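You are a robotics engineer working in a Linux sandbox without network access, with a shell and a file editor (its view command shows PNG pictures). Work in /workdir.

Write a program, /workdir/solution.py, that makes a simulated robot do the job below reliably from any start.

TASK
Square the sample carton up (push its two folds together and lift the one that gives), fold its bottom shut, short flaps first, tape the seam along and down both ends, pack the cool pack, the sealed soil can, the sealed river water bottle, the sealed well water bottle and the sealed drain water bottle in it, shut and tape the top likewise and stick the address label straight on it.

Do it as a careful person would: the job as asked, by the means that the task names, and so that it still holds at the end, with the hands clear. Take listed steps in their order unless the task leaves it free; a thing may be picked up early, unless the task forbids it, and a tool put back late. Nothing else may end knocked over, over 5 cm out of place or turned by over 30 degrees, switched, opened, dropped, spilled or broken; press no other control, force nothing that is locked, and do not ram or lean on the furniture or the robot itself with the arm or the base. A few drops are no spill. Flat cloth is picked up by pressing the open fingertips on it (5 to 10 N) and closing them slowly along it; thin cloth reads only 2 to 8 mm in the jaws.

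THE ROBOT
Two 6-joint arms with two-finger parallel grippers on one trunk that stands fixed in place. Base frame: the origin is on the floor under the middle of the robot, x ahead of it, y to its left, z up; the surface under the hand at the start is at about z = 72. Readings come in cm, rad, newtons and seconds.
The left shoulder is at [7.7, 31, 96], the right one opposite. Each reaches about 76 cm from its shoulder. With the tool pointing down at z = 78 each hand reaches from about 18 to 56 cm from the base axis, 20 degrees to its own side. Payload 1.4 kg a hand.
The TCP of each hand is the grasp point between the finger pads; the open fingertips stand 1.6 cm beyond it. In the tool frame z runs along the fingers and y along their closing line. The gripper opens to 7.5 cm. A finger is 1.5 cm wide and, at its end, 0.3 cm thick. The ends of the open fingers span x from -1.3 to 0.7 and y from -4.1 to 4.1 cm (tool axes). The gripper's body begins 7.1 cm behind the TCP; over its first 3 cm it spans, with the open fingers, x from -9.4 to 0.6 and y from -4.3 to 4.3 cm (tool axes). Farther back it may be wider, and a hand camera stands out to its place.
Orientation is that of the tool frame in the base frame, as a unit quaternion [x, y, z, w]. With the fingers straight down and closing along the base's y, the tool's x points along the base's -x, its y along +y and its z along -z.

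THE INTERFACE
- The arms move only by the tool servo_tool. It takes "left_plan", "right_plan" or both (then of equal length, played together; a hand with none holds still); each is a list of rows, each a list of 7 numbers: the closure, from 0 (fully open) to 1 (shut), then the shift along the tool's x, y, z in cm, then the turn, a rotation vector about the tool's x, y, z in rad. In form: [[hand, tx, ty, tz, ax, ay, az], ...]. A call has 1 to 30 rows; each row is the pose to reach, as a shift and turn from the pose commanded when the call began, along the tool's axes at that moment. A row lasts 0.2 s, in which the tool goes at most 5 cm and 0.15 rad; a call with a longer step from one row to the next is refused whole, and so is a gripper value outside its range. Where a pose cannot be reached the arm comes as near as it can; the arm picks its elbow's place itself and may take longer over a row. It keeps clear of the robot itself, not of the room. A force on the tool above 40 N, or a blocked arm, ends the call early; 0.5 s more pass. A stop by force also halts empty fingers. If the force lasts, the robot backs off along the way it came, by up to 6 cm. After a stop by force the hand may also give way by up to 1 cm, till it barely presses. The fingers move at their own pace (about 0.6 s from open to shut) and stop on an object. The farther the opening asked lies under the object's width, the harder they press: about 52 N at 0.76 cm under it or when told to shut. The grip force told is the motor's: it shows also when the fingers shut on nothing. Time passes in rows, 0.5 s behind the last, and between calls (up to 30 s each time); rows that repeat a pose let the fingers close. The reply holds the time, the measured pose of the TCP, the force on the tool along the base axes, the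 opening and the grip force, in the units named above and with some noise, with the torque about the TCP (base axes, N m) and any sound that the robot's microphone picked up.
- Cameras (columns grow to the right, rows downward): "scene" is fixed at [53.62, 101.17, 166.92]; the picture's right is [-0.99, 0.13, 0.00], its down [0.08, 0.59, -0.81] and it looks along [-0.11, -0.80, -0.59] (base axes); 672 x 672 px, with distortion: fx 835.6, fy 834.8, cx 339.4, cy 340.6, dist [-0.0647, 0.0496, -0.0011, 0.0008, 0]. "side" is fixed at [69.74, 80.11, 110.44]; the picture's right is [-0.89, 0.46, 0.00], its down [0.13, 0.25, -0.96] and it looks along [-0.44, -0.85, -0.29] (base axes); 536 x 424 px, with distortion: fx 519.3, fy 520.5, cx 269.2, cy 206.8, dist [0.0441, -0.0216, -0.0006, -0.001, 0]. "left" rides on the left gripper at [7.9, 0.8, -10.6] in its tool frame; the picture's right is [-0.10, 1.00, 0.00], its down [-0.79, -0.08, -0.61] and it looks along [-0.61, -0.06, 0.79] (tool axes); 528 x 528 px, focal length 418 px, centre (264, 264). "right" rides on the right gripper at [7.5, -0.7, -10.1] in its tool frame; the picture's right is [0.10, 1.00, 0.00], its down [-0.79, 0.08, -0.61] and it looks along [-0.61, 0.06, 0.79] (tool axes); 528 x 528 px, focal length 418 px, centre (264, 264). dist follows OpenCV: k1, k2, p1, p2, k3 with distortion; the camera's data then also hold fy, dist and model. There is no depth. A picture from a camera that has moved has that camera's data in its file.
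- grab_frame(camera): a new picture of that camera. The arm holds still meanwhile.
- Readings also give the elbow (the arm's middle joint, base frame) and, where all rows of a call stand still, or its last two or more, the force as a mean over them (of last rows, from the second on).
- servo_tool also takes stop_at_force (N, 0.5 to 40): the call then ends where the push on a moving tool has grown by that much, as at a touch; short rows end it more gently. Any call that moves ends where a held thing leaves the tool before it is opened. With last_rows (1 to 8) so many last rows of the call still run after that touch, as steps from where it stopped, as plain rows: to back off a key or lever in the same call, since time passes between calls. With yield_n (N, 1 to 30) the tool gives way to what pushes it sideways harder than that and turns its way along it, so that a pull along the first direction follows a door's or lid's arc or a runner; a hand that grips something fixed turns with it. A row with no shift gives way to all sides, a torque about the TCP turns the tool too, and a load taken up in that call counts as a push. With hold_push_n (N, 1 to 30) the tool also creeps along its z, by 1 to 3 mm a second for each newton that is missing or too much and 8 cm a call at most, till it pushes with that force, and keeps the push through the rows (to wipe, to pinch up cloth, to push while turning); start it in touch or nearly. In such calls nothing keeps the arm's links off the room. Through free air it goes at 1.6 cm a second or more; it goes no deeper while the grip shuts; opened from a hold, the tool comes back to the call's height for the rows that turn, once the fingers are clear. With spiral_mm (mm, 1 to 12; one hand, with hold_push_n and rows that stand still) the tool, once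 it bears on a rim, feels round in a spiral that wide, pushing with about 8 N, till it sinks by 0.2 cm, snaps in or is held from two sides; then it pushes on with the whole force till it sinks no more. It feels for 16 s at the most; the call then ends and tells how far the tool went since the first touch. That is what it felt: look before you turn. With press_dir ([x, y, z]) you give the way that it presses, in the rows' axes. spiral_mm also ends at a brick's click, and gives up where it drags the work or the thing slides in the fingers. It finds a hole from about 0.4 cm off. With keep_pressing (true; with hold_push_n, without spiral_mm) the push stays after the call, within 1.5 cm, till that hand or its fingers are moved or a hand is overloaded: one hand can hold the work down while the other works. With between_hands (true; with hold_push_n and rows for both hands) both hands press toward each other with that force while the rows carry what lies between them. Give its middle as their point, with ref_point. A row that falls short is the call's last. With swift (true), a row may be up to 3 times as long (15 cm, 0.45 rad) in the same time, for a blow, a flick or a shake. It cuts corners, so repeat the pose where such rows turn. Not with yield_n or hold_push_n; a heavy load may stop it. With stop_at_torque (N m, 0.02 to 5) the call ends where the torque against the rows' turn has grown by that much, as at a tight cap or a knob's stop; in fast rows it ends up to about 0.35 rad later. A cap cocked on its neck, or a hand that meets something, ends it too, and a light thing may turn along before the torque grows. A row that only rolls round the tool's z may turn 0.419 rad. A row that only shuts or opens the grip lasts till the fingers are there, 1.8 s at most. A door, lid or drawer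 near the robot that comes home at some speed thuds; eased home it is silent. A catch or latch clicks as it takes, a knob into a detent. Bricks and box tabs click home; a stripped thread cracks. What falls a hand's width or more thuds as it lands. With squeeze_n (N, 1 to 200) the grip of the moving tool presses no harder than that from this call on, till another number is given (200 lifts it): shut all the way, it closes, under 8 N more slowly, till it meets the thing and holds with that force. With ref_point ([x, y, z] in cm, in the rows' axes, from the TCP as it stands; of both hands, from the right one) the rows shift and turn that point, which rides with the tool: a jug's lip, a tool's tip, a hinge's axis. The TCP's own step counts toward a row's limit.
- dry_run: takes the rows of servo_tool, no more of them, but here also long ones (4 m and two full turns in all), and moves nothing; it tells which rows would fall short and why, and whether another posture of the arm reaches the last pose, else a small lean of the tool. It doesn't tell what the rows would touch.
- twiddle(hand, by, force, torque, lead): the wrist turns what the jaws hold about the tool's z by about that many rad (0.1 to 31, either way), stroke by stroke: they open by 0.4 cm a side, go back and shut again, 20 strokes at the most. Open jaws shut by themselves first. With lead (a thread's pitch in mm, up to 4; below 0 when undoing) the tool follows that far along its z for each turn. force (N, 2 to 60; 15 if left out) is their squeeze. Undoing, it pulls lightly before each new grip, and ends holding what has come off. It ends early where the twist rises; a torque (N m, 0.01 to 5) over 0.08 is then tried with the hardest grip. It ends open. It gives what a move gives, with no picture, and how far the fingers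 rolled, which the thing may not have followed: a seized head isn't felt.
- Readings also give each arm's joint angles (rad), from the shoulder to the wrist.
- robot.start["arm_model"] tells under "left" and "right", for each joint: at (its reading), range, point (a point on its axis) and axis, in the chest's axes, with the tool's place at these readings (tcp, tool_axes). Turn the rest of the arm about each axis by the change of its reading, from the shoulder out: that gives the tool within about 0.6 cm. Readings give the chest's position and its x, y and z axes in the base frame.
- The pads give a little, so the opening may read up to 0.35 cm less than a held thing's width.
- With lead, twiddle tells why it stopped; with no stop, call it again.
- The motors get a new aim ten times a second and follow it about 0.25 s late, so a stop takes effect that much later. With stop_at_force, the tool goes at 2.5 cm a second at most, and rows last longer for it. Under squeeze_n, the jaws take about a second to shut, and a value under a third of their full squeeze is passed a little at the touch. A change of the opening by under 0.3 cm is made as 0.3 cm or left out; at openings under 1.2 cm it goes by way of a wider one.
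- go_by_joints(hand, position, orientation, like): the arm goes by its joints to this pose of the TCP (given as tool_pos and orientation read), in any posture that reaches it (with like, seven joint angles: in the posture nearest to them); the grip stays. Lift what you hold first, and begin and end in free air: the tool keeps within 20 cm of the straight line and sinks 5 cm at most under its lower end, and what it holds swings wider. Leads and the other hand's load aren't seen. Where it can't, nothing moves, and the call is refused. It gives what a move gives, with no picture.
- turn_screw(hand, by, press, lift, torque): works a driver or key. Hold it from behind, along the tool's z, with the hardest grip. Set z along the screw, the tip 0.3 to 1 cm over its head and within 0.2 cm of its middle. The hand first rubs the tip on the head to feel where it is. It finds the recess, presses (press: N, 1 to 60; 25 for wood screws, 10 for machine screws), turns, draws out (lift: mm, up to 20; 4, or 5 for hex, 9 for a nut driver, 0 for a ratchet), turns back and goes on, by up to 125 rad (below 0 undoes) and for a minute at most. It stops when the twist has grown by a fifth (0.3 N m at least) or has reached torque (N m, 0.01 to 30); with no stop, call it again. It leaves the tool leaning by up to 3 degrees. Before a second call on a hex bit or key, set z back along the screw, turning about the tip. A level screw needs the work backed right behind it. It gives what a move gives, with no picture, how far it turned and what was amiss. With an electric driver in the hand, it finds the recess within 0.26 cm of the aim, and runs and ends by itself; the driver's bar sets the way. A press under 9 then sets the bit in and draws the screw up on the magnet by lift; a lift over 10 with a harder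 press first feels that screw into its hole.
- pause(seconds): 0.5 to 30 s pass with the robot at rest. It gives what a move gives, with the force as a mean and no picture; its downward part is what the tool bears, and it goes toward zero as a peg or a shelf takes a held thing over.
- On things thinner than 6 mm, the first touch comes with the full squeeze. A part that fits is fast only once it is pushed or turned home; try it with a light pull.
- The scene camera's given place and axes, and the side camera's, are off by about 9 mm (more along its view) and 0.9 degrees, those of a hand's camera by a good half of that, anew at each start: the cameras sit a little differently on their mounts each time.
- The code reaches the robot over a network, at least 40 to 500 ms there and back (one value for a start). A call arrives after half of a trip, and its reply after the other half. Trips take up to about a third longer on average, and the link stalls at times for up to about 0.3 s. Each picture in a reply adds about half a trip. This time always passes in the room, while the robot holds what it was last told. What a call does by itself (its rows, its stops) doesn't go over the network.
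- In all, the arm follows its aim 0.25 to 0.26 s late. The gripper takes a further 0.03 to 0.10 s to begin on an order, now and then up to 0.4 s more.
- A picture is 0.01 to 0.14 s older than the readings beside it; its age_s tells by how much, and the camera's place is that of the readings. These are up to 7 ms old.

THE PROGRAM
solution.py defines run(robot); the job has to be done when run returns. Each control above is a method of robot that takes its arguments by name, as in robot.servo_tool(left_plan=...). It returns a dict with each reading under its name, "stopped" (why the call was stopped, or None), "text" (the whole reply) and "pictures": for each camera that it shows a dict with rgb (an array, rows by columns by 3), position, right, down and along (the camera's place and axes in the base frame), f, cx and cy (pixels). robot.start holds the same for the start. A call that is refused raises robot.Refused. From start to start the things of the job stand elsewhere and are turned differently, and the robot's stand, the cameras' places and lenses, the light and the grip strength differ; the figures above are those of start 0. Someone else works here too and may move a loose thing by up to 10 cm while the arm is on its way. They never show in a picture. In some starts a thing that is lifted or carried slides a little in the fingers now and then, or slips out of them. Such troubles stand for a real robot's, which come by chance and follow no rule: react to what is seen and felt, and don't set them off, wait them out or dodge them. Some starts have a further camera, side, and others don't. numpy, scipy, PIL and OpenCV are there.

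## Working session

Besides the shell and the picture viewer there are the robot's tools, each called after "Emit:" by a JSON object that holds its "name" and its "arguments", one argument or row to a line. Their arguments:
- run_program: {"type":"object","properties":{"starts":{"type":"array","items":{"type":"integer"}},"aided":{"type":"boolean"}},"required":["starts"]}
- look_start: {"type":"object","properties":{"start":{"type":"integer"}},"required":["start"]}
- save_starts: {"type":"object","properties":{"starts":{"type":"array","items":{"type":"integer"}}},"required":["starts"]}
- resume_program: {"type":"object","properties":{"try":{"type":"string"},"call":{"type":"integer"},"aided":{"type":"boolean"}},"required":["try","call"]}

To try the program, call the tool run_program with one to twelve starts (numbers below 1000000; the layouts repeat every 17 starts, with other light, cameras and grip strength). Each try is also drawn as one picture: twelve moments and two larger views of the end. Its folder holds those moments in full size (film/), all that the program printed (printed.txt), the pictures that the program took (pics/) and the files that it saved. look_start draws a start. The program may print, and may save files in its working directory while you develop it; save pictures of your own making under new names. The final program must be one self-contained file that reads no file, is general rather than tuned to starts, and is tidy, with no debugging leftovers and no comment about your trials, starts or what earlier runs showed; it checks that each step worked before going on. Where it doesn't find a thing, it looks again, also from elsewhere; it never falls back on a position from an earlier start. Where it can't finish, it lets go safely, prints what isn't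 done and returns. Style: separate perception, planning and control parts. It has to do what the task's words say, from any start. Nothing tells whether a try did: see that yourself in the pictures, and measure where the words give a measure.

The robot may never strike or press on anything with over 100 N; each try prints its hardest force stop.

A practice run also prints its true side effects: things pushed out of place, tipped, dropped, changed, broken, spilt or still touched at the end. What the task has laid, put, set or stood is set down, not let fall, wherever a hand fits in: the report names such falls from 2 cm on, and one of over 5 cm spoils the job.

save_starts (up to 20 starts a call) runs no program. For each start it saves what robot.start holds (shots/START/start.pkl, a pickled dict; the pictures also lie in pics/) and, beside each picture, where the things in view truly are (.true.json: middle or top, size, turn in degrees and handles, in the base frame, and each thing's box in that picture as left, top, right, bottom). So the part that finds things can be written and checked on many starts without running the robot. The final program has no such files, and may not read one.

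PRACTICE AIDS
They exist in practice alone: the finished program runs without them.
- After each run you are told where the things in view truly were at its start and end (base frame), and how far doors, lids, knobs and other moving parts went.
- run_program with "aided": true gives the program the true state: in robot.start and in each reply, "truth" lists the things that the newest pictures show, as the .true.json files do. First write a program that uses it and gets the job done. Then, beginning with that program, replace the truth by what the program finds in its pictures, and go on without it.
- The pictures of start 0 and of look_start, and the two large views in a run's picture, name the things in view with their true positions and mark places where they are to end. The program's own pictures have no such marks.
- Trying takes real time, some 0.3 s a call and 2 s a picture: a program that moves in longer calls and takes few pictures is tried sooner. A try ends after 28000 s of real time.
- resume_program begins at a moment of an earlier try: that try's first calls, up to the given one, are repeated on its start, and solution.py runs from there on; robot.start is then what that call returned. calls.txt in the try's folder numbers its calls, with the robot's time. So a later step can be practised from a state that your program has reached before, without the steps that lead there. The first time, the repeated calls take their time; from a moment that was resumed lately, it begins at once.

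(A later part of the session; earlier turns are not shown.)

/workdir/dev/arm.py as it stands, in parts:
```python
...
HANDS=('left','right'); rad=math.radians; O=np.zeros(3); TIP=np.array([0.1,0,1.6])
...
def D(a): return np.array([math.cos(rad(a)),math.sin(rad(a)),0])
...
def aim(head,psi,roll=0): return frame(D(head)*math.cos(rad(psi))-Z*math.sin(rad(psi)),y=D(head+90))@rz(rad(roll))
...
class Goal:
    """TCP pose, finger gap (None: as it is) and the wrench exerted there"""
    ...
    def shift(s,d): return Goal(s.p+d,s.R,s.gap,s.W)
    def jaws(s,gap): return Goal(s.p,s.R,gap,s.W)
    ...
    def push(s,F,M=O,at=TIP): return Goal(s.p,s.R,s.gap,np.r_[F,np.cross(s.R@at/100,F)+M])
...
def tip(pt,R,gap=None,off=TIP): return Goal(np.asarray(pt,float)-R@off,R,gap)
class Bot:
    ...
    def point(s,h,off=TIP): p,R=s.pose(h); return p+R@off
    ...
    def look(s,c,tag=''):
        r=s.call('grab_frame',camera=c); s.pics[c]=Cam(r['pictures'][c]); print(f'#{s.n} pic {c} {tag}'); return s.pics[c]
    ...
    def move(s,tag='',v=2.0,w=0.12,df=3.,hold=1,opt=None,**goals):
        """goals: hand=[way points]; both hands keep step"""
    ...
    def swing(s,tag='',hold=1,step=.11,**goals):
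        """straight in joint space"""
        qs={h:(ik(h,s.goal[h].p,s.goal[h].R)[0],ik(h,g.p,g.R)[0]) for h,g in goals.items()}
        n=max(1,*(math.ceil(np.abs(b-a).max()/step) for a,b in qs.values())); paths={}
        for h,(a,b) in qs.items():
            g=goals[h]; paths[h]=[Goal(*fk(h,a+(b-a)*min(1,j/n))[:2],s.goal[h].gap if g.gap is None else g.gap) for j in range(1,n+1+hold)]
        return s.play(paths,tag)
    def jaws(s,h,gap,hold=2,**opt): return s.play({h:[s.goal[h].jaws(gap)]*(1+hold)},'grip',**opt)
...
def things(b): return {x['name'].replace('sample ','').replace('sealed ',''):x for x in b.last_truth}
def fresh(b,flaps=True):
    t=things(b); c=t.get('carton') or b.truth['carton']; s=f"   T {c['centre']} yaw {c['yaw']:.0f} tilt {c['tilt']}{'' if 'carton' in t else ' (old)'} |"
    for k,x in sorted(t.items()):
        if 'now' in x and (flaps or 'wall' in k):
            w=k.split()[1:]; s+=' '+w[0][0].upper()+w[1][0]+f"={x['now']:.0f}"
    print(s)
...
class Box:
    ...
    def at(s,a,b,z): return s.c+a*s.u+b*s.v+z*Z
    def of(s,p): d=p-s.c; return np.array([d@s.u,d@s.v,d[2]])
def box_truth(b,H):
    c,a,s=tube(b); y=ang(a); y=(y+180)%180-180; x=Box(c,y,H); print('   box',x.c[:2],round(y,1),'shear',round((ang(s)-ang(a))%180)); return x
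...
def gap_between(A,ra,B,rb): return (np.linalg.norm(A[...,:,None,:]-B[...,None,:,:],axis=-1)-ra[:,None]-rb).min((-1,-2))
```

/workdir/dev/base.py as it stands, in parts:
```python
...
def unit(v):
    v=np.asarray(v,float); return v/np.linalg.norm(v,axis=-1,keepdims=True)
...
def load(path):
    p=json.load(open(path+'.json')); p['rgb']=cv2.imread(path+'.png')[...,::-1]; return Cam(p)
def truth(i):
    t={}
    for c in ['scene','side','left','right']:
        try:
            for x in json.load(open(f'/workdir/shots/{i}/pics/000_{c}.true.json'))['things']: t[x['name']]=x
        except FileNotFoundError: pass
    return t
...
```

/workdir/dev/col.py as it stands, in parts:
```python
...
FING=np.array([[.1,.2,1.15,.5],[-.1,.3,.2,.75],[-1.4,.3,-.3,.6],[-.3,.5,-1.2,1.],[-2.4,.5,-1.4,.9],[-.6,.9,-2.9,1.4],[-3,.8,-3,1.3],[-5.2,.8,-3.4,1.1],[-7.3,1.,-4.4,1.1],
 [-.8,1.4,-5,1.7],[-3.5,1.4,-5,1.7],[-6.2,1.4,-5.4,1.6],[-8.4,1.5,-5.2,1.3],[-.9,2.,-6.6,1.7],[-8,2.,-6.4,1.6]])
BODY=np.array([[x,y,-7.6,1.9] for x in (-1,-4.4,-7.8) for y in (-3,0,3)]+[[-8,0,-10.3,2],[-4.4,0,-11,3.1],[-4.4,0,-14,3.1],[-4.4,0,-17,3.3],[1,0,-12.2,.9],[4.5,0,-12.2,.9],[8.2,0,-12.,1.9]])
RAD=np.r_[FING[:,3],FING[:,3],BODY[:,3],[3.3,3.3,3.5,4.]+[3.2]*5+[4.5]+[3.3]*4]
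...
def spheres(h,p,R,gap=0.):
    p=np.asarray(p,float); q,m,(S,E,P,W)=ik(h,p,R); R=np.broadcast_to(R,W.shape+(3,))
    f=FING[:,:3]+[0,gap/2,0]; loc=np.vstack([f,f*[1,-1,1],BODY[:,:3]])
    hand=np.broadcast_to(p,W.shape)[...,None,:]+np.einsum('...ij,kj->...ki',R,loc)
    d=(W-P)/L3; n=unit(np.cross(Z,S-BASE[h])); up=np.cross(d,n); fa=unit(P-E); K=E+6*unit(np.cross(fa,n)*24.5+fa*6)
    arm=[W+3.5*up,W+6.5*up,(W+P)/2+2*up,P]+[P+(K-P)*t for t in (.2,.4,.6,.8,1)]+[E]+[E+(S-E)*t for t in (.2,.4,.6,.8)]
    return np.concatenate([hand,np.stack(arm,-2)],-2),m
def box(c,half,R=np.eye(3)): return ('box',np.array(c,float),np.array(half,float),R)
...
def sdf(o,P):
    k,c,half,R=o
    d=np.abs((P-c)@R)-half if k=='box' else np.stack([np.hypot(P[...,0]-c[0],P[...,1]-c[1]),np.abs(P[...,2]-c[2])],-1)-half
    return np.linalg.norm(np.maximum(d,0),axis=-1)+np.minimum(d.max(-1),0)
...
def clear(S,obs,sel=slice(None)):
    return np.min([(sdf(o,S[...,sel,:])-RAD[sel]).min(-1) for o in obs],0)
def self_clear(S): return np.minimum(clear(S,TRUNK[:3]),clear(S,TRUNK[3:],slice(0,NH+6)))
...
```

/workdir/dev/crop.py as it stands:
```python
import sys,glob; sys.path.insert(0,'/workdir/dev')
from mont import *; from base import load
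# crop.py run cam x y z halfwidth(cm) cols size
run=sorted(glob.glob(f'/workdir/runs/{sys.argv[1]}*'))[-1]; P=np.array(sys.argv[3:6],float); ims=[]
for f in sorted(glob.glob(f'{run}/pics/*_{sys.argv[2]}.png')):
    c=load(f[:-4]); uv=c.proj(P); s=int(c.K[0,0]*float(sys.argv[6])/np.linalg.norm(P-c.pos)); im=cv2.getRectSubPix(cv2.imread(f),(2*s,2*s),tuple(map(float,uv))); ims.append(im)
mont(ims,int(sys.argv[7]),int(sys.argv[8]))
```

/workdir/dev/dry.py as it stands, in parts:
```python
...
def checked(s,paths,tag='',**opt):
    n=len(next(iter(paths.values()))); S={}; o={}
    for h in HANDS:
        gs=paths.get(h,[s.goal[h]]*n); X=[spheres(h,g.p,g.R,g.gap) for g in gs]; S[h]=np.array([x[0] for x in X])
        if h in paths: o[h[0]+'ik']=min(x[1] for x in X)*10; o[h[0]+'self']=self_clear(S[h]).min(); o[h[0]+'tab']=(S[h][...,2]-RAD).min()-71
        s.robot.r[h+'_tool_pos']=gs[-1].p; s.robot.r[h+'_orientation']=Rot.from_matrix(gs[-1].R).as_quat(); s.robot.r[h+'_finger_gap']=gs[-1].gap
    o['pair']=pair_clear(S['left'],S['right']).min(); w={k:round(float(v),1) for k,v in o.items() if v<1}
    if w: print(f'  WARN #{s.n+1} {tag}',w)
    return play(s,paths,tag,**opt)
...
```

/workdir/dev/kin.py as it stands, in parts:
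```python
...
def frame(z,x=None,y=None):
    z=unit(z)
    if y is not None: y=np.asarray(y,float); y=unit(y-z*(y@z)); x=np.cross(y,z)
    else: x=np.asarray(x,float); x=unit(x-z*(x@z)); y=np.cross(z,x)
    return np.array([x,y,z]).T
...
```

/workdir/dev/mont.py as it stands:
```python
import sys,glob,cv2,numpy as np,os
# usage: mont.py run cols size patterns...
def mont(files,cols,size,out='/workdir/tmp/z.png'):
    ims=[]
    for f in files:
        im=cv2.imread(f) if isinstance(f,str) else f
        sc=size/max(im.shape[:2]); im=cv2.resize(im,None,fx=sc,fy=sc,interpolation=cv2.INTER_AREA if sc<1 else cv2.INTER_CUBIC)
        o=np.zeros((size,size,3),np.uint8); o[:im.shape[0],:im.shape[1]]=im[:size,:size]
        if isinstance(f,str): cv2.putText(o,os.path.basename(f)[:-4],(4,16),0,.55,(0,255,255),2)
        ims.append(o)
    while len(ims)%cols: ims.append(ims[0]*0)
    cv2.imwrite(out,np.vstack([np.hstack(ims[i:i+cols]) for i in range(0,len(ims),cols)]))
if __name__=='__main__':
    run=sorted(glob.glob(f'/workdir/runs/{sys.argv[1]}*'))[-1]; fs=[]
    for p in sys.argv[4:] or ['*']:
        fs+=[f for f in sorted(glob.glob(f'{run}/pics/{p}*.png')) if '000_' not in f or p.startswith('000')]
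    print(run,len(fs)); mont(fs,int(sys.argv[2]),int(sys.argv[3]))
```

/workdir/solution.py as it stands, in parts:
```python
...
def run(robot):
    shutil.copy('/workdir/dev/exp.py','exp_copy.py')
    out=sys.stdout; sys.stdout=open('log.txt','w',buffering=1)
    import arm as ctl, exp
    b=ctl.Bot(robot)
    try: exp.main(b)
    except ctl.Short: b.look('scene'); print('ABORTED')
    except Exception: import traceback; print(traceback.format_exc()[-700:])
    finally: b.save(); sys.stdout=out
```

View /workdir/tmp/z.png

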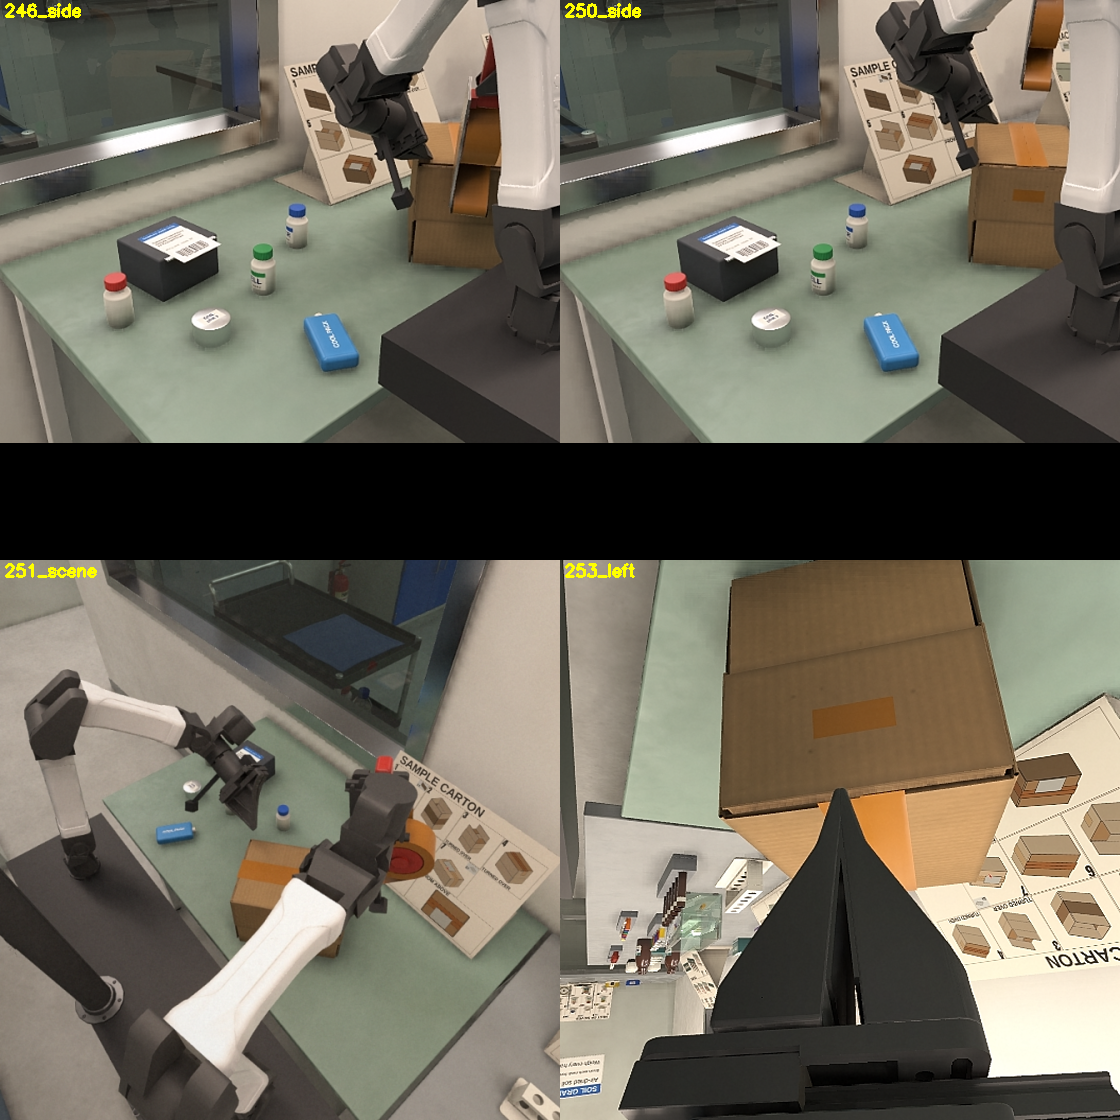

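```bash
cd /workdir
cat > dev/exp.py <<'E'
from arm import *
def main(b):
    x=box_truth(b,18.1); u,v=x.u,x.v; U=x.yaw; gr=b.mem['gr']
    G=rz(rad(-77)); g=Goal(np.array([41,-38,74.9])+G@gr[0],G@gr[1])
    b.swing(right=g.shift(20*Z)); b.move(right=[g.shift(3*Z),g.shift(-.7*Z)],v=1.5); b.load['right']=(0,O); b.move(right=g); b.jaws('right',5.3); b.move(right=g.shift(14*Z)); print(b.truth['red tape gun'])
    P=lambda s,z,out=0,f=0,w=0: dict(left=tip(x.at(-11.8-out,s,z),aim(U,40),0).push(f*u+w*Z),right=tip(x.at(11.8+out,s,z),aim(U+145,40),0).push(-f*u+w*Z))
    def go(*ps,v=.7,pic=0):
        b.move(**{h:[p[h] for p in ps] for h in HANDS},v=v,df=1.5,hold=2); fresh(b); print('     ',x.of(b.point('left')),x.of(b.point('right')))
        if pic: b.look('scene')
    b.swing(**P(-2,14,5)); go(P(-2,5.5,3),P(-2,5.5,0),v=1.5); go(P(-2,5.5,0,4),pic=1)
    for s,z in ((-2,8.5),(-3,11),(-4,13),(-4,15.5),(-3,18),(-2,19)): go(P(s,z,0,4,.5),pic=1)
    go(P(2,16,0,4),P(5,13,0,4),pic=1); go(P(5,13),P(5,13,3),pic=1)
E
echo "043 196" > dev/resume.txt; python3 dev/dry.py | grep -v "^     "
```

```text
resumed 043 196 t 355.6 355.6
   box [38.9 -4.8] -51.6 shear 90
  WARN #198  {'rtab': 0.9}
{'name': 'red tape gun', 'centre': [47.1, -19.5, 112.1], 'size': [30.7, 12.5, 5.8], 'yaw': -44.0, 'tilt': 92, 'foot_top_z': [95.7, 128.5], 'handles': [[44.8, -16.8, 120.9]]}
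  WARN #203  {'lself': 0.1}
dry done
```

Emit:
{"name": "resume_program", "arguments": {
  "try": "043_start7",
  "call": 196,
  "aided": true
}}

```text
start 7: the program ran to its end; ended at 375 s after 8 calls; force stops 0; side effects: none; picture: runs/044_start7/film.png
truly, at the start (base frame, cm): sample carton middle [36.3, 14.1, 72.2], turned -70.0 degrees; cool pack middle [31.0, 35.9, 73.2], turned -28.0 degrees; sample carton inside top [32.1, 12.6, 80.3], turned -70.0 degrees; sealed soil can middle [43.6, 46.7, 73.6], turned -84.0 degrees; sealed river water bottle middle [56.0, 19.3, 75.8], turned 133.0 degrees; sealed well water bottle middle [48.2, 33.5, 75.8], turned 167.0 degrees; sealed drain water bottle middle [55.4, 54.7, 75.8], turned 44.0 degrees; address label middle [58.8, 42.0, 79.5], turned -82.0 degrees; red tape gun middle [44.2, -27.6, 74.9], turned 10.0 degrees; sample carton right bottom flap middle [34.6, -7.2, 72.5], turned to -0.0 degrees (shut 90.0, open 0.0); sample carton back bottom flap middle [33.1, -4.0, 73.1], turned to 0.0 degrees (shut 90.0, open 0.0); sample carton right wall middle [42.9, -4.3, 72.5], turned to 2.0 degrees (shut 90.0, open 0.0); sample carton back wall middle [41.7, -1.0, 73.1], turned to 178.0 degrees (shut 90.0, open 0.0)
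truly, at the end (base frame, cm): sample carton middle [32.5, -9.9, 85.1], turned -51.0 degrees; cool pack middle [31.0, 35.9, 73.2], turned -28.0 degrees; sample carton inside top [38.9, -4.8, 89.6], turned -51.0 degrees; sealed soil can middle [43.6, 46.7, 73.6], turned -84.0 degrees; sealed river water bottle middle [56.0, 19.3, 75.8], turned 133.0 degrees; sealed well water bottle middle [48.2, 33.5, 75.8], turned 167.0 degrees; sealed drain water bottle middle [55.4, 54.7, 75.8], turned 44.0 degrees; address label middle [58.8, 42.0, 79.5], turned -82.0 degrees; sample carton right wall middle [46.2, -13.9, 85.1], turned to 89.9 degrees (shut 90.0, open 0.0); sample carton left wall middle [31.6, 4.4, 85.1], turned to 89.9 degrees (shut 90.0, open 0.0); sample carton right bottom flap middle [43.7, -10.7, 89.8], turned to 89.8 degrees (shut 90.0, open 0.0); sample carton left bottom flap middle [34.2, 1.2, 89.8], turned to 89.8 degrees (shut 90.0, open 0.0); sample carton right top flap middle [46.2, -13.9, 76.4], turned to 0.4 degrees (shut 90.0, open 0.0); sample carton left top flap middle [31.6, 4.4, 76.4], turned to -1.0 degrees (shut 90.0, open 0.0); sample carton front bottom flap middle [35.7, -7.3, 90.2], turned to 89.5 degrees (shut 90.0, open 0.0); sample carton back bottom flap middle [42.1, -2.2, 90.2], turned to 90.1 degrees (shut 90.0, open 0.0)
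truly, parts that move: sample carton right bottom flap turns from 90 (shut) to 0 (open) degrees: -0 at the start, -0 to 89.8 on the way, 89.8 at the end; sample carton back bottom flap turns from 90 (shut) to 0 (open) degrees: 0 at the start, 0 to 90.2 on the way, 90.1 at the end; sample carton right wall turns from 90 (shut) to 0 (open) degrees: 2 at the start, 2 to 89.9 on the way, 89.9 at the end; sample carton back wall turns from 90 (shut) to 0 (open) degrees: 178 at the start, 90.1 to 178 on the way, 90.1 at the end; sample carton left bottom flap turns from 90 (shut) to 0 (open) degrees: 89.9 at the start, 89.8 to 89.9 on the way, 89.8 at the end; sample carton left wall turns from 90 (shut) to 0 (open) degrees: 89.9 at the start, 89.9 to 89.9 on the way, 89.9 at the end; sample carton front bottom flap turns from 90 (shut) to 0 (open) degrees: 89.6 at the start, 89.5 to 89.6 on the way, 89.5 at the end; sample carton left top flap turns from 90 (shut) to 0 (open) degrees: -1 at the start, -1 to -1 on the way, -1 at the end
```

```bash
cd /workdir; dev/lg | grep -v pic; python3 dev/crop.py 0 scene 39 -5 83 24 4 300
```

```text
/workdir/runs/044_start7
resumed 043 196 t 355.6 355.8
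   box [38.9 -4.8] -51.6 shear 90
#197  R p38,-33,94 e-0.0,-0.0,-0.2 a1 F1,1,-2 g2.2 
#198  R p38,-34,74 e0.0,-0.6,0.8 a2 F0,1,1 g2.2 
#199  R p38,-34,74 e-0.3,-0.6,0.1 a2 F1,0,-3 g2.2 
#200 grip R p38,-34,74 e-0.3,-0.5,0.1 a2 F1,1,-2 g5.3 
#201  R p38,-34,88 e-0.1,-0.4,-0.0 a1 F-1,0,-1 g5.3 
{'name': 'red tape gun', 'centre': [40.8, -38.6, 74.9], 'size': [30.7, 12.5, 5.8], 'yaw': -75.0, 'tilt': 0, 'foot_top_z': [72.0, 77.8], 'handles': [[36.7, -29.9, 74.9]]}
#202  L p26,8,87 e-0.1,0.0,-0.2 a1 F1,0,1 g0.0 | R p48,-20,87 e0.1,-0.1,0.2 a0 F-1,-0,0 g0.0 
#203  L p26,8,86 e-3.1,3.8,7.5 a1 F0,0,1 g0.0 | R p48,-20,86 e2.9,-3.8,7.3 a0 F1,-1,2 g0.0  left hand out of reach, approached as far as the arm can: row 1 (row 1: the arm would meet the rob
ABORTED
```

View /workdir/tmp/z.png

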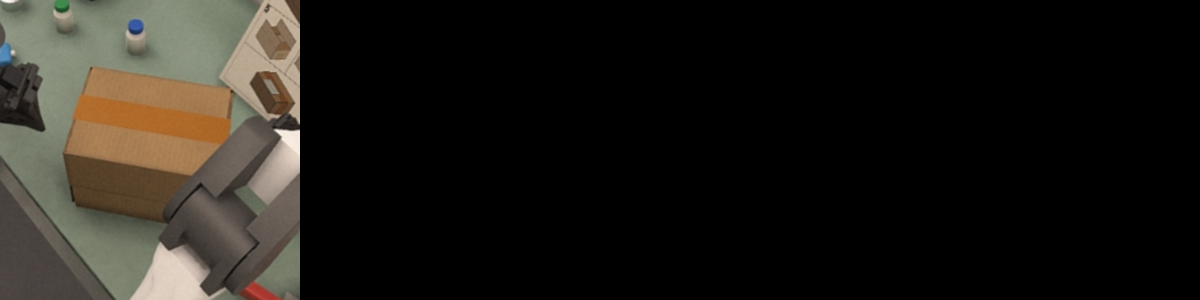

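```bash
cd /workdir; dev/lg | tail -3 | head -1 | cut -c150- ; grep -o "row 1 (.*" runs/044_start7/log.txt; python3 - <<'E'
s=open('/workdir/dev/exp.py').read().split('\n')
s=[l for l in s if 'G=rz' not in l and 'b.swing(right=g' not in l]
open('/workdir/dev/exp.py','w').write('\n'.join(s).replace('aim(U,40)','aim(U-30,40)'))
E
sed -i "s/o\[h\[0\]+'self'\]=self_clear(S\[h\]).min()/o[h[0]+'self']=self_clear(S[h]).min()-2/" dev/dry.py; echo "044 201" > dev/resume.txt; python3 dev/dry.py | grep -v "^     "
```

```text
 row 1 (row 1: the arm would meet the rob
row 1 (row 1: the arm would meet the robot's body; short by 0.7 cm and 0.0 rad)
resumed 044 201 t 370.9 370.9
   box [38.9  -4.75] -51.4 shear 90
dry done
```

Emit:
{"name": "resume_program", "arguments": {
  "try": "044_start7",
  "call": 201,
  "aided": true
}}

```text
start 7: the program ran to its end; ended at 399 s after 20 calls; force stops 0; side effects: none; picture: runs/045_start7/film.png
truly, at the start (base frame, cm): sample carton middle [36.3, 14.1, 72.2], turned -70.0 degrees; cool pack middle [31.0, 35.9, 73.2], turned -28.0 degrees; sample carton inside top [32.1, 12.6, 80.3], turned -70.0 degrees; sealed soil can middle [43.6, 46.7, 73.6], turned -84.0 degrees; sealed river water bottle middle [56.0, 19.3, 75.8], turned 133.0 degrees; sealed well water bottle middle [48.2, 33.5, 75.8], turned 167.0 degrees; sealed drain water bottle middle [55.4, 54.7, 75.8], turned 44.0 degrees; address label middle [58.8, 42.0, 79.5], turned -82.0 degrees; red tape gun middle [44.2, -27.6, 74.9], turned 10.0 degrees; sample carton right bottom flap middle [34.6, -7.2, 72.5], turned to -0.0 degrees (shut 90.0, open 0.0); sample carton back bottom flap middle [33.1, -4.0, 73.1], turned to 0.0 degrees (shut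 90.0, open 0.0); sample carton right wall middle [42.9, -4.3, 72.5], turned to 2.0 degrees (shut 90.0, open 0.0); sample carton back wall middle [41.7, -1.0, 73.1], turned to 178.0 degrees (shut 90.0, open 0.0)
truly, at the end (base frame, cm): sample carton middle [35.6, -6.0, 85.1], turned -66.0 degrees; cool pack middle [31.0, 35.9, 73.2], turned -28.0 degrees; sample carton inside top [43.1, -2.6, 89.6], turned -66.0 degrees; sealed soil can middle [43.6, 46.7, 73.6], turned -84.0 degrees; sealed river water bottle middle [56.0, 19.3, 75.8], turned 133.0 degrees; sealed well water bottle middle [48.2, 33.5, 75.8], turned 167.0 degrees; sealed drain water bottle middle [55.4, 54.7, 75.8], turned 44.0 degrees; address label middle [58.8, 42.0, 79.5], turned -82.0 degrees; sample carton right wall middle [47.8, -13.3, 85.1], turned to 89.8 degrees (shut 90.0, open 0.0); sample carton left wall middle [38.3, 8.0, 85.1], turned to 89.8 degrees (shut 90.0, open 0.0); sample carton right bottom flap middle [46.2, -9.6, 89.8], turned to 89.7 degrees (shut 90.0, open 0.0); sample carton left bottom flap middle [40.0, 4.3, 89.8], turned to 89.7 degrees (shut 90.0, open 0.0); sample carton right top flap middle [47.8, -13.3, 76.4], turned to 0.4 degrees (shut 90.0, open 0.0); sample carton left top flap middle [38.3, 8.1, 76.4], turned to -0.9 degrees (shut 90.0, open 0.0); sample carton back bottom flap middle [46.8, -1.0, 90.2], turned to 89.9 degrees (shut 90.0, open 0.0); sample carton back wall middle [50.6, 0.6, 85.1], turned to 90.2 degrees (shut 90.0, open 0.0)
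truly, parts that move: sample carton right bottom flap turns from 90 (shut) to 0 (open) degrees: -0 at the start, -0 to 89.8 on the way, 89.7 at the end; sample carton back bottom flap turns from 90 (shut) to 0 (open) degrees: 0 at the start, 0 to 90.1 on the way, 89.9 at the end; sample carton right wall turns from 90 (shut) to 0 (open) degrees: 2 at the start, 2 to 89.9 on the way, 89.8 at the end; sample carton back wall turns from 90 (shut) to 0 (open) degrees: 178 at the start, 90.1 to 178 on the way, 90.2 at the end; sample carton left wall turns from 90 (shut) to 0 (open) degrees: 89.9 at the start, 89.8 to 89.9 on the way, 89.8 at the end; sample carton left bottom flap turns from 90 (shut) to 0 (open) degrees: 89.8 at the start, 89.7 to 89.8 on the way, 89.7 at the end; sample carton left top flap turns from 90 (shut) to 0 (open) degrees: -1 at the start, -1 to -0.9 on the way, -0.9 at the end; sample carton front bottom flap turns from 90 (shut) to 0 (open) degrees: 89.5 at the start, 89.5 to 89.5 on the way, 89.5 at the end
```

```bash
cd /workdir; dev/lg | grep -v pic; python3 dev/crop.py 0 scene 39 -5 83 24 4 300
```

```text
/workdir/runs/045_start7
resumed 044 201 t 370.9 370.9
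   box [38.9  -4.75] -51.4 shear 90
#202  L p27,8,87 e-0.1,0.1,-0.2 a0 F-0,-0,2 g0.0 | R p48,-20,87 e0.1,-0.1,0.1 a0 F-3,2,1 g0.0 
#203  L p29,5,78 e-0.9,0.7,-0.2 a1 F-7,11,6 g0.0 | R p47,-18,78 e1.9,-1.7,-0.3 a4 F8,-8,-2 g0.0 
   T [32.8, -9.9, 85.1] yaw -51 tilt 90 | Bt=0 Bw=90 Fb=90 Ft=1 Lb=90 Lt=-1 Lw=90 Rt=0
      [-12.91  -2.24   5.28] [14.38 -1.51  5.19]
#204  L p29,5,78 e-0.8,0.5,-0.2 a1 F-9,13,3 g0.0 | R p46,-18,78 e1.6,-1.7,-0.2 a3 F10,-12,-2 g0.0 
   T [32.9, -10.0, 85.2] yaw -51 tilt 90 | Bt=-0 Bw=90 Fb=90 Ft=1 Lb=90 Lt=-1 Lw=90 Rt=0
      [-12.7   -2.27   5.33] [14.16 -1.73  5.26]
#206  L p28,6,80 e-1.4,1.2,-1.1 a3 F-6,10,-3 g0.0 | R p46,-18,82 e0.8,-1.3,-0.0 a3 F6,-10,-1 g0.0 
   T [32.6, -10.0, 87.8] yaw -51 tilt 91 | Bt=-0 Bw=90 Fb=90 Ft=1 Lb=90 Lt=-1 Lw=90 Rb=90
      [-13.61  -2.36   7.32] [13.35 -2.1   8.49]
#208  L p28,5,83 e-1.2,1.4,-1.4 a3 F-6,10,-4 g0.0 | R p45,-18,84 e0.9,-1.3,0.2 a3 F8,-10,-1 g0.0 
   T [31.9, -10.5, 90.2] yaw -52 tilt 90 | Bt=-0 Fb=90 Ft=1 Lb=90 Lt=-1 Lw=90 Rb=90 Rw=90
      [-13.71  -3.04   9.59] [13.45 -3.05 11.23]
#210  L p27,5,85 e-1.2,1.4,-1.5 a4 F-6,11,-4 g0.0 | R p44,-19,86 e0.8,-1.3,0.0 a3 F8,-10,-0 g0.0 
   T [31.1, -11.3, 92.0] yaw -52 tilt 90 | Bt=-0 Ft=1 Lb=90 Lt=-1 Lw=90 Rb=90 Rt=0 Rw=90
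      [-13.72  -4.05  11.46] [13.36 -4.17 13.03]
#212  L p27,4,87 e-1.2,1.3,-1.5 a4 F-7,11,-4 g0.0 | R p44,-19,89 e1.1,-1.3,-0.0 a3 F6,-11,-1 g0.0 
   T [31.2, -11.4, 94.5] yaw -51 tilt 90 | Bt=-0 Ft=1 Lb=90 Lt=-1 Lw=90 Rb=90 Rt=0 Rw=90
      [-13.62  -4.15  13.9 ] [13.57 -3.9  15.48]
#214  L p28,5,90 e-1.1,1.2,-1.3 a3 F-7,11,-3 g0.0 | R p45,-18,91 e1.1,-1.4,0.0 a4 F6,-11,-1 g0.0 
   T [32.0, -10.8, 97.2] yaw -51 tilt 91 | Bt=-0 Fb=90 Ft=1 Lb=90 Lt=-1 Lw=90 Rb=90 Rw=90
      [-13.49  -3.08  16.66] [13.57 -2.97 18.03]
#216  L p29,6,91 e-0.9,1.3,-1.3 a3 F-9,11,-3 g0.0 | R p46,-18,92 e0.9,-1.4,0.2 a3 F2,-11,-0 g0.0 
   T [32.8, -10.1, 98.3] yaw -52 tilt 91 | Bt=-0 Fb=90 Ft=1 Lb=90 Lt=-1 Lw=90 Rb=90 Rw=90
      [-13.38  -1.88  17.7 ] [13.49 -2.15 19.22]
#218  L p34,10,85 e-0.8,1.1,-1.0 a3 F-8,9,-1 g0.0 | R p51,-14,86 e0.4,-1.6,0.2 a3 F2,-10,0 g0.0 
   T [37.9, -5.7, 92.7] yaw -54 tilt 91 | Bt=-0 Fb=90 Ft=1 Lb=90 Lt=-1 Lw=90 Rb=90 Rw=90
      [-13.16   5.05  11.96] [13.25  4.35 13.27]
#220  L p33,11,86 e0.0,0.0,0.0 a0 F2,-1,-0 g0.0 | R p52,-15,86 e0.1,-0.3,0.1 a1 F-4,0,-0 g0.0 
   T [35.6, -6.0, 85.1] yaw -66 tilt 90 | Bb=90 Bw=90 Lb=90 Lt=-1 Lw=90 Rb=90 Rt=0 Rw=90
      [-14.79   5.05  13.01] [15.14  4.94 13.05]
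```

View /workdir/tmp/z.png

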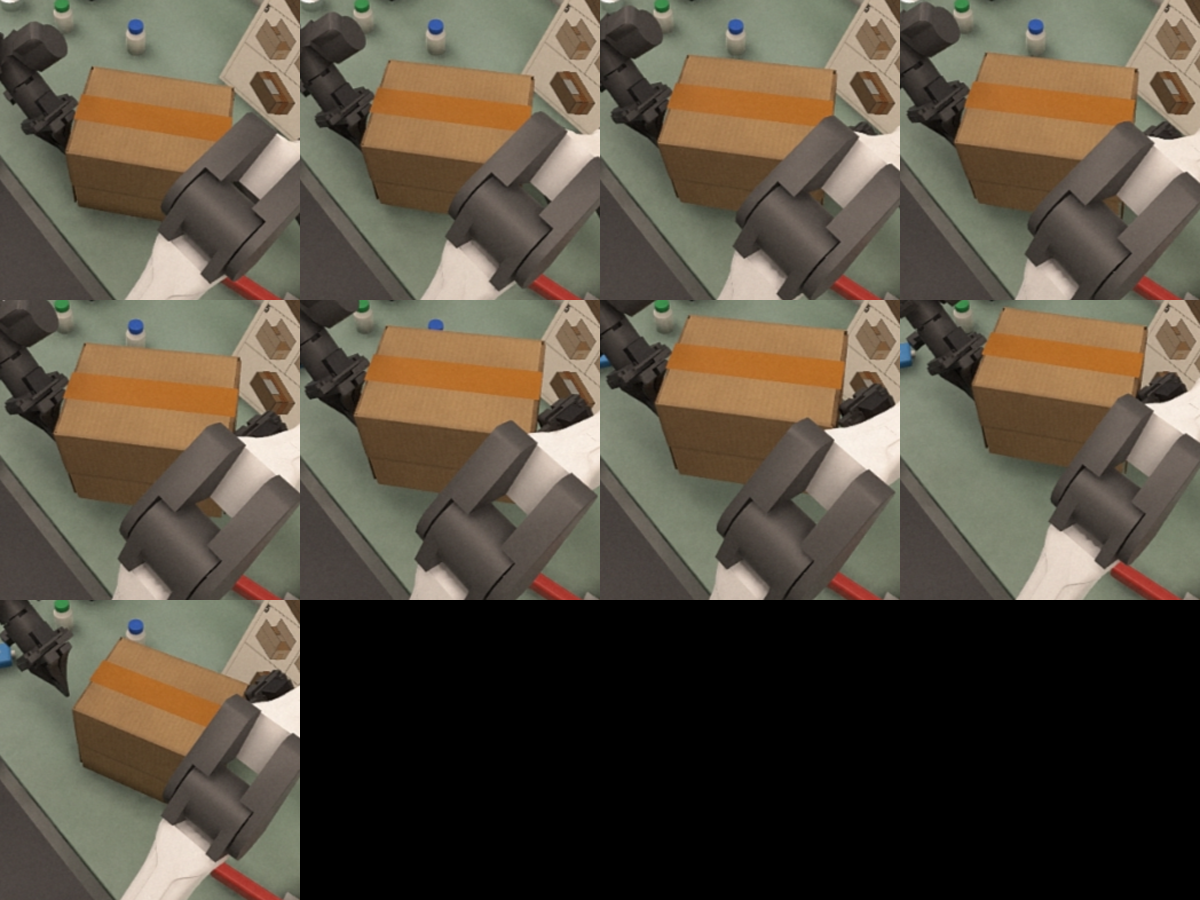

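```bash
cd /workdir; cat >> dev/arm.py <<'E'
TABLE=box([40,0,67],[200,200,5])
LOCAL=np.vstack([FING[:,:3],FING[:,:3]*[1,-1,1],BODY[:,:3]])
NEAR=np.r_[np.linalg.norm(LOCAL-TIP,axis=1),np.full(len(RAD)-NH,20.)]
def aims(heads,psis,rolls): return [(a,b,c) for a in heads for b in psis for c in rolls]
def margin(h,p,R,work=(),room=(),gap=0.,other=None,why=False):
    """smallest clearance (cm) of the arm; the fingertips may touch the work"""
    S,m=spheres(h,p,R,gap); far=NEAR>2.4; k=np.clip(NEAR[far]/10,.3,1)
    c={'ik':m*12,'self':self_clear(S)-2,'table':((S[...,far,2]-RAD[far]-72)/k).min(-1)}
    if len(work): c['work']=np.min([((sdf(o,S[...,far,:])-RAD[far])/k).min(-1) for o in work],0)
    if len(room): c['room']=clear(S,room)
    if other is not None: c['other']=gap_between(S,RAD,other[0],other[1])
    if why: return {k:round(float(v),1) for k,v in c.items()}
    return np.min(list(c.values()),0)
def choose(h,steps,cands,room=(),gap=0.,off=TIP,other=None,cap=3.,like=None):
    """steps: (tip point, turn applied to the tool or None, work obstacles); returns the best orientation"""
    R0=np.array([aim(*c) for c in cands]); sc=np.full(len(R0),cap)
    for pt,Q,work in steps:
        R=R0 if Q is None else Q@R0; sc=np.minimum(sc,margin(h,pt-R@off,R,work,room,gap,other))
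    like=np.mean(cands,0) if like is None else like
    i=int(np.argmax(sc-np.abs(np.array(cands)-like)@[1,1,.5]/150)); print('   choose',h,np.round(cands[i]),round(float(sc[i]),1))
    return R0[i]
def solid(x,z0,z1,a=11.7,b=8.2): return box(x.at(0,0,(z0+z1)/2),[a,b,(z1-z0)/2],rz(rad(x.yaw)))
E
cat > dev/exp.py <<'E'
from arm import *
def main(b):
    x=box_truth(b,18.1); u,v=x.u,x.v; U=x.yaw
    slab=[solid(x,0,36,b=20)]; R={}
    for h,k in (('left',-1),('right',1)):
        R[h]=choose(h,[(x.at(k*11.8,s,z),None,slab) for s,z in ((-2,5.5),(-4,13),(-2,19),(5,13))],aims(U+90+90*k+np.arange(-60,61,10),range(0,61,10),range(-110,111,22)))
    P=lambda s,z,out=0,f=0,w=0: dict(left=tip(x.at(-11.8-out,s,z),R['left'],0).push(f*u+w*Z),right=tip(x.at(11.8+out,s,z),R['right'],0).push(-f*u+w*Z))
    def go(*ps,v=.7,pic=0):
        b.move(**{h:[p[h] for p in ps] for h in HANDS},v=v,df=1.5,hold=2); t=things(b); print('     ',x.of(b.point('left')),x.of(b.point('right')),[(k[7:],x.of(t[k]['centre']).round(1)) for k in ('carton','carton back wall') if k in t])
        if pic: b.look('scene')
    b.swing(**P(-2,14,5)); go(P(-2,5.5,3),P(-2,5.5,0),v=1.5); go(P(-2,5.5,0,4),pic=1)
    for s,z in ((-2,8.5),(-3,11),(-4,13),(-4,15.5),(-3,18),(-2,19)): go(P(s,z,0,4,.5),pic=1)
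    go(P(2,16,0,4),P(5,13,0,4),pic=1); go(P(5,13),P(5,13,3),pic=1)
E
python3 dev/dry.py | grep -v "^     "
```

```text
resumed 044 201 t 370.9 370.9
   box [38.9  -4.75] -51.4 shear 90
   choose left [-91.  20.  44.] 2.8
   choose right [79. 20. 44.] 2.0
  WARN #203  {'lself': 0.9}
  WARN #220  {'lik': 0.9}
dry done
```

Emit:
{"name": "resume_program", "arguments": {
  "try": "044_start7",
  "call": 201,
  "aided": true
}}

```text
start 7: the program ran to its end; ended at 401 s after 20 calls; force stops 0; side effects: pk carton right top is still touched; pk carton left top is still touched; picture: runs/046_start7/film.png
truly, at the start (base frame, cm): sample carton middle [36.3, 14.1, 72.2], turned -70.0 degrees; cool pack middle [31.0, 35.9, 73.2], turned -28.0 degrees; sample carton inside top [32.1, 12.6, 80.3], turned -70.0 degrees; sealed soil can middle [43.6, 46.7, 73.6], turned -84.0 degrees; sealed river water bottle middle [56.0, 19.3, 75.8], turned 133.0 degrees; sealed well water bottle middle [48.2, 33.5, 75.8], turned 167.0 degrees; sealed drain water bottle middle [55.4, 54.7, 75.8], turned 44.0 degrees; address label middle [58.8, 42.0, 79.5], turned -82.0 degrees; red tape gun middle [44.2, -27.6, 74.9], turned 10.0 degrees; sample carton right bottom flap middle [34.6, -7.2, 72.5], turned to -0.0 degrees (shut 90.0, open 0.0); sample carton back bottom flap middle [33.1, -4.0, 73.1], turned to 0.0 degrees (shut 90.0, open 0.0); sample carton right wall middle [42.9, -4.3, 72.5], turned to 2.0 degrees (shut 90.0, open 0.0); sample carton back wall middle [41.7, -1.0, 73.1], turned to 178.0 degrees (shut 90.0, open 0.0)
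truly, at the end (base frame, cm): sample carton middle [44.7, 0.7, 77.1], turned -55.0 degrees; cool pack middle [31.0, 35.9, 73.2], turned -28.0 degrees; sealed soil can middle [43.6, 46.7, 73.6], turned -84.0 degrees; sealed river water bottle middle [56.0, 19.3, 75.8], turned 133.0 degrees; sealed well water bottle middle [48.2, 33.5, 75.8], turned 167.0 degrees; sealed drain water bottle middle [55.4, 54.7, 75.8], turned 44.0 degrees; address label middle [58.8, 42.0, 79.5], turned -82.0 degrees; sample carton right top flap middle [47.0, -13.6, 87.1], turned to -19.4 degrees (shut 90.0, open 0.0); sample carton left top flap middle [32.5, 7.4, 87.3], turned to -10.9 degrees (shut 90.0, open 0.0); sample carton left wall middle [31.5, 5.7, 78.8], turned to 89.9 degrees (shut 90.0, open 0.0); sample carton front top flap middle [46.2, 1.7, 86.0], turned to 1.0 degrees (shut 90.0, open 0.0); sample carton back top flap middle [33.2, -7.3, 89.4], turned to 0.7 degrees (shut 90.0, open 0.0); sample carton left bottom flap middle [33.0, 1.8, 74.2], turned to 89.7 degrees (shut 90.0, open 0.0); sample carton back wall middle [31.6, -8.4, 80.5], turned to 90.1 degrees (shut 90.0, open 0.0); sample carton front bottom flap middle [40.6, -2.2, 72.9], turned to 89.7 degrees (shut 90.0, open 0.0); sample carton back bottom flap middle [34.0, -6.8, 74.7], turned to 89.9 degrees (shut 90.0, open 0.0)
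truly, parts that move: sample carton right bottom flap turns from 90 (shut) to 0 (open) degrees: -0 at the start, -0 to 89.8 on the way, 89.7 at the end; sample carton back bottom flap turns from 90 (shut) to 0 (open) degrees: 0 at the start, 0 to 90.1 on the way, 89.9 at the end; sample carton right wall turns from 90 (shut) to 0 (open) degrees: 2 at the start, 2 to 89.9 on the way, 89.9 at the end; sample carton back wall turns from 90 (shut) to 0 (open) degrees: 178 at the start, 90.1 to 178 on the way, 90.1 at the end; sample carton left wall turns from 90 (shut) to 0 (open) degrees: 89.9 at the start, 89.9 to 89.9 on the way, 89.9 at the end; sample carton left bottom flap turns from 90 (shut) to 0 (open) degrees: 89.8 at the start, 89.7 to 89.8 on the way, 89.7 at the end; sample carton left top flap turns from 90 (shut) to 0 (open) degrees: -1 at the start, -10.9 to 10.3 on the way, -10.9 at the end; sample carton front bottom flap turns from 90 (shut) to 0 (open) degrees: 89.5 at the start, 89.5 to 89.7 on the way, 89.7 at the end
```

```bash
cd /workdir; dev/lg | grep -v pic; python3 dev/crop.py 0 scene 39 -5 83 24 5 240
```

```text
/workdir/runs/046_start7
resumed 044 201 t 370.9 370.9
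   box [38.9  -4.75] -51.4 shear 90
   choose left [-91.  20.  44.] 2.8
   choose right [79. 20. 44.] 2.0
#202  L p27,9,86 e-0.1,0.0,-0.3 a0 F0,0,3 g0.0 | R p48,-21,87 e0.3,-0.1,0.0 a0 F-0,2,1 g0.0 
#203  L p30,5,78 e-0.1,-0.1,-0.2 a0 F-0,1,1 g0.0 | R p45,-17,80 e1.0,-0.3,1.9 a2 F3,-3,10 g0.0 
      [-11.84  -2.16   5.31] [12.7  -1.37  7.39] [('', array([ 0. , -8.2, 13.1])), ('back wall', array([ 0. ,  8.2, 13.1]))]
#204  L p30,4,78 e0.5,-0.3,0.1 a1 F-2,4,1 g0.0 | R p45,-17,80 e0.6,0.1,1.9 a2 F5,-3,10 g0.0 
      [-11.25  -1.81   5.64] [12.11 -1.43  7.43] [('', array([ 0.1, -8.1, 13.1])), ('back wall', array([ 0.1,  8.2, 13.1]))]
#206  L p30,5,81 e-0.1,0.1,-0.2 a1 F-2,2,-2 g0.0 | R p44,-16,81 e-0.3,0.2,-0.2 a1 F4,-4,-2 g0.0 
      [-11.96  -2.04   8.3 ] [11.44 -2.15  8.31] [('', array([-0.2, -8.2, 15.3]))]
#208  L p29,4,84 e0.2,-0.0,0.1 a0 F-0,3,-2 g0.0 | R p43,-17,83 e-0.2,-0.1,-0.3 a0 F4,-3,-2 g0.0 
      [-11.68  -2.85  11.05] [11.68 -3.23 10.73] [('', array([ 0.3, -7.1, 19.1]))]
#210  L p29,3,86 e0.2,-0.1,0.2 a1 F-1,3,-3 g0.0 | R p43,-18,86 e-0.2,0.0,-0.1 a0 F3,-2,-1 g0.0 
      [-11.53  -3.88  13.25] [11.68 -4.15 12.88] [('', array([ 0.7,  3.4, 17.3])), ('back wall', array([ 0.2, -0.4,  1.4]))]
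#212  L p29,3,88 e0.3,-0.2,0.4 a1 F-2,3,-3 g0.0 | R p43,-18,88 e0.0,-0.0,-0.2 a0 F2,-2,-2 g0.0 
      [-11.4   -3.91  15.86] [11.83 -3.98 15.28] [('', array([ 0.8,  4.3, 16.8]))]
#214  L p31,3,92 e1.4,-0.6,1.6 a5 F-1,-1,-2 g0.0 | R p42,-16,90 e-1.2,1.0,-0.2 a4 F0,-0,-2 g0.0 
      [-10.39  -2.26  19.65] [10.19 -3.37 17.81] [('', array([-0.4,  5.8,  5.3])), ('back wall', array([ -2.6, -10.4,   5.2]))]
#216  L p31,4,93 e1.3,-0.6,1.4 a5 F-0,-1,-2 g0.0 | R p43,-16,92 e-1.5,1.1,-0.0 a5 F-1,-0,-1 g0.0 
      [-10.5   -1.31  20.43] [ 9.98 -2.54 19.01] [('', array([-0.4,  5.8,  5.3])), ('back wall', array([ -2.6, -10.4,   5.2]))]
#218  L p37,7,90 e2.1,-1.6,4.4 a14 F-3,-0,8 g0.0 | R p49,-11,91 e-1.2,1.7,5.0 a10 F-3,-2,11 g0.0 
      [-9.22  5.59 17.56] [ 9.54  5.1  18.25] [('', array([-0.6,  7.8,  5.1])), ('back wall', array([-1.7, -8.2,  8.1]))]
#220  L p36,10,90 e2.3,-1.2,4.3 a14 F2,-1,8 g0.0 | R p51,-14,90 e-0.6,1.0,4.7 a9 F-5,1,9 g0.0 
      [-12.31   6.02  17.52] [13.46  5.14 17.94] [('', array([-0.6,  7.9,  5.1])), ('back wall', array([-1.7, -8. ,  8.5]))]
```

View /workdir/tmp/z.png

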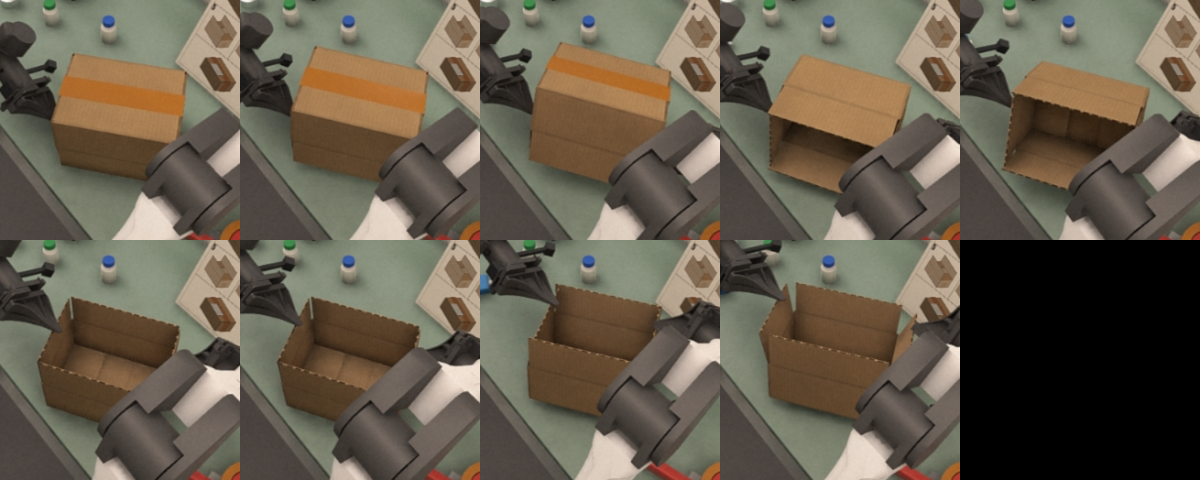

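```bash
cd /workdir
cat >> dev/arm.py <<'E'
CAMOFF={'left':(np.array([7.95,.77,-10.6]),frame([-.61,-.06,.79],x=[-.1,1,0])),'right':(np.array([7.9,-.77,-10.5]),frame([-.61,.06,.79],x=[.1,1,0]))}
def view(h,eye,target,up=0.2,room=(),gap=7.5):
    eye=np.array(eye,float); d=unit(np.asarray(target,float)-eye)
    R=np.array([frame(d,x=np.cross(d,Z)+[1e-4,0,0])@rz(rad(a))@rx(-up)@CAMOFF[h][1].T for a in range(0,360,10)]); p=eye-R@CAMOFF[h][0]
    m=margin(h,p,R,room=room,gap=gap); i=np.argmax(m); print('   view margin',round(m[i],1)); return Goal(p[i],R[i],gap)
E
cat > dev/exp.py <<'E'
from arm import *
def main(b):
    c=np.array(b.truth['address label']['centre']); a=b.truth['address label']['yaw']; e=D(a+90); s=D(a); print(c,a)
    for eye,tg in ((c-8*e+20*Z,c-3*e),(c-24*e+8*Z,c-5*e),(c-15*e+14*s+6*Z,c-4*e-Z)):
        b.swing(left=view('left',eye,tg,room=[box(c-5*Z,[9,9,5])])); b.look('left')
E
python3 dev/dry.py | grep -v "^     "
```

```text
resumed 044 201 t 370.9 370.9
[58.8 42.  79.5] -82.0
   view margin 5.1
   view margin 4.0
   view margin 1.9
dry done
```

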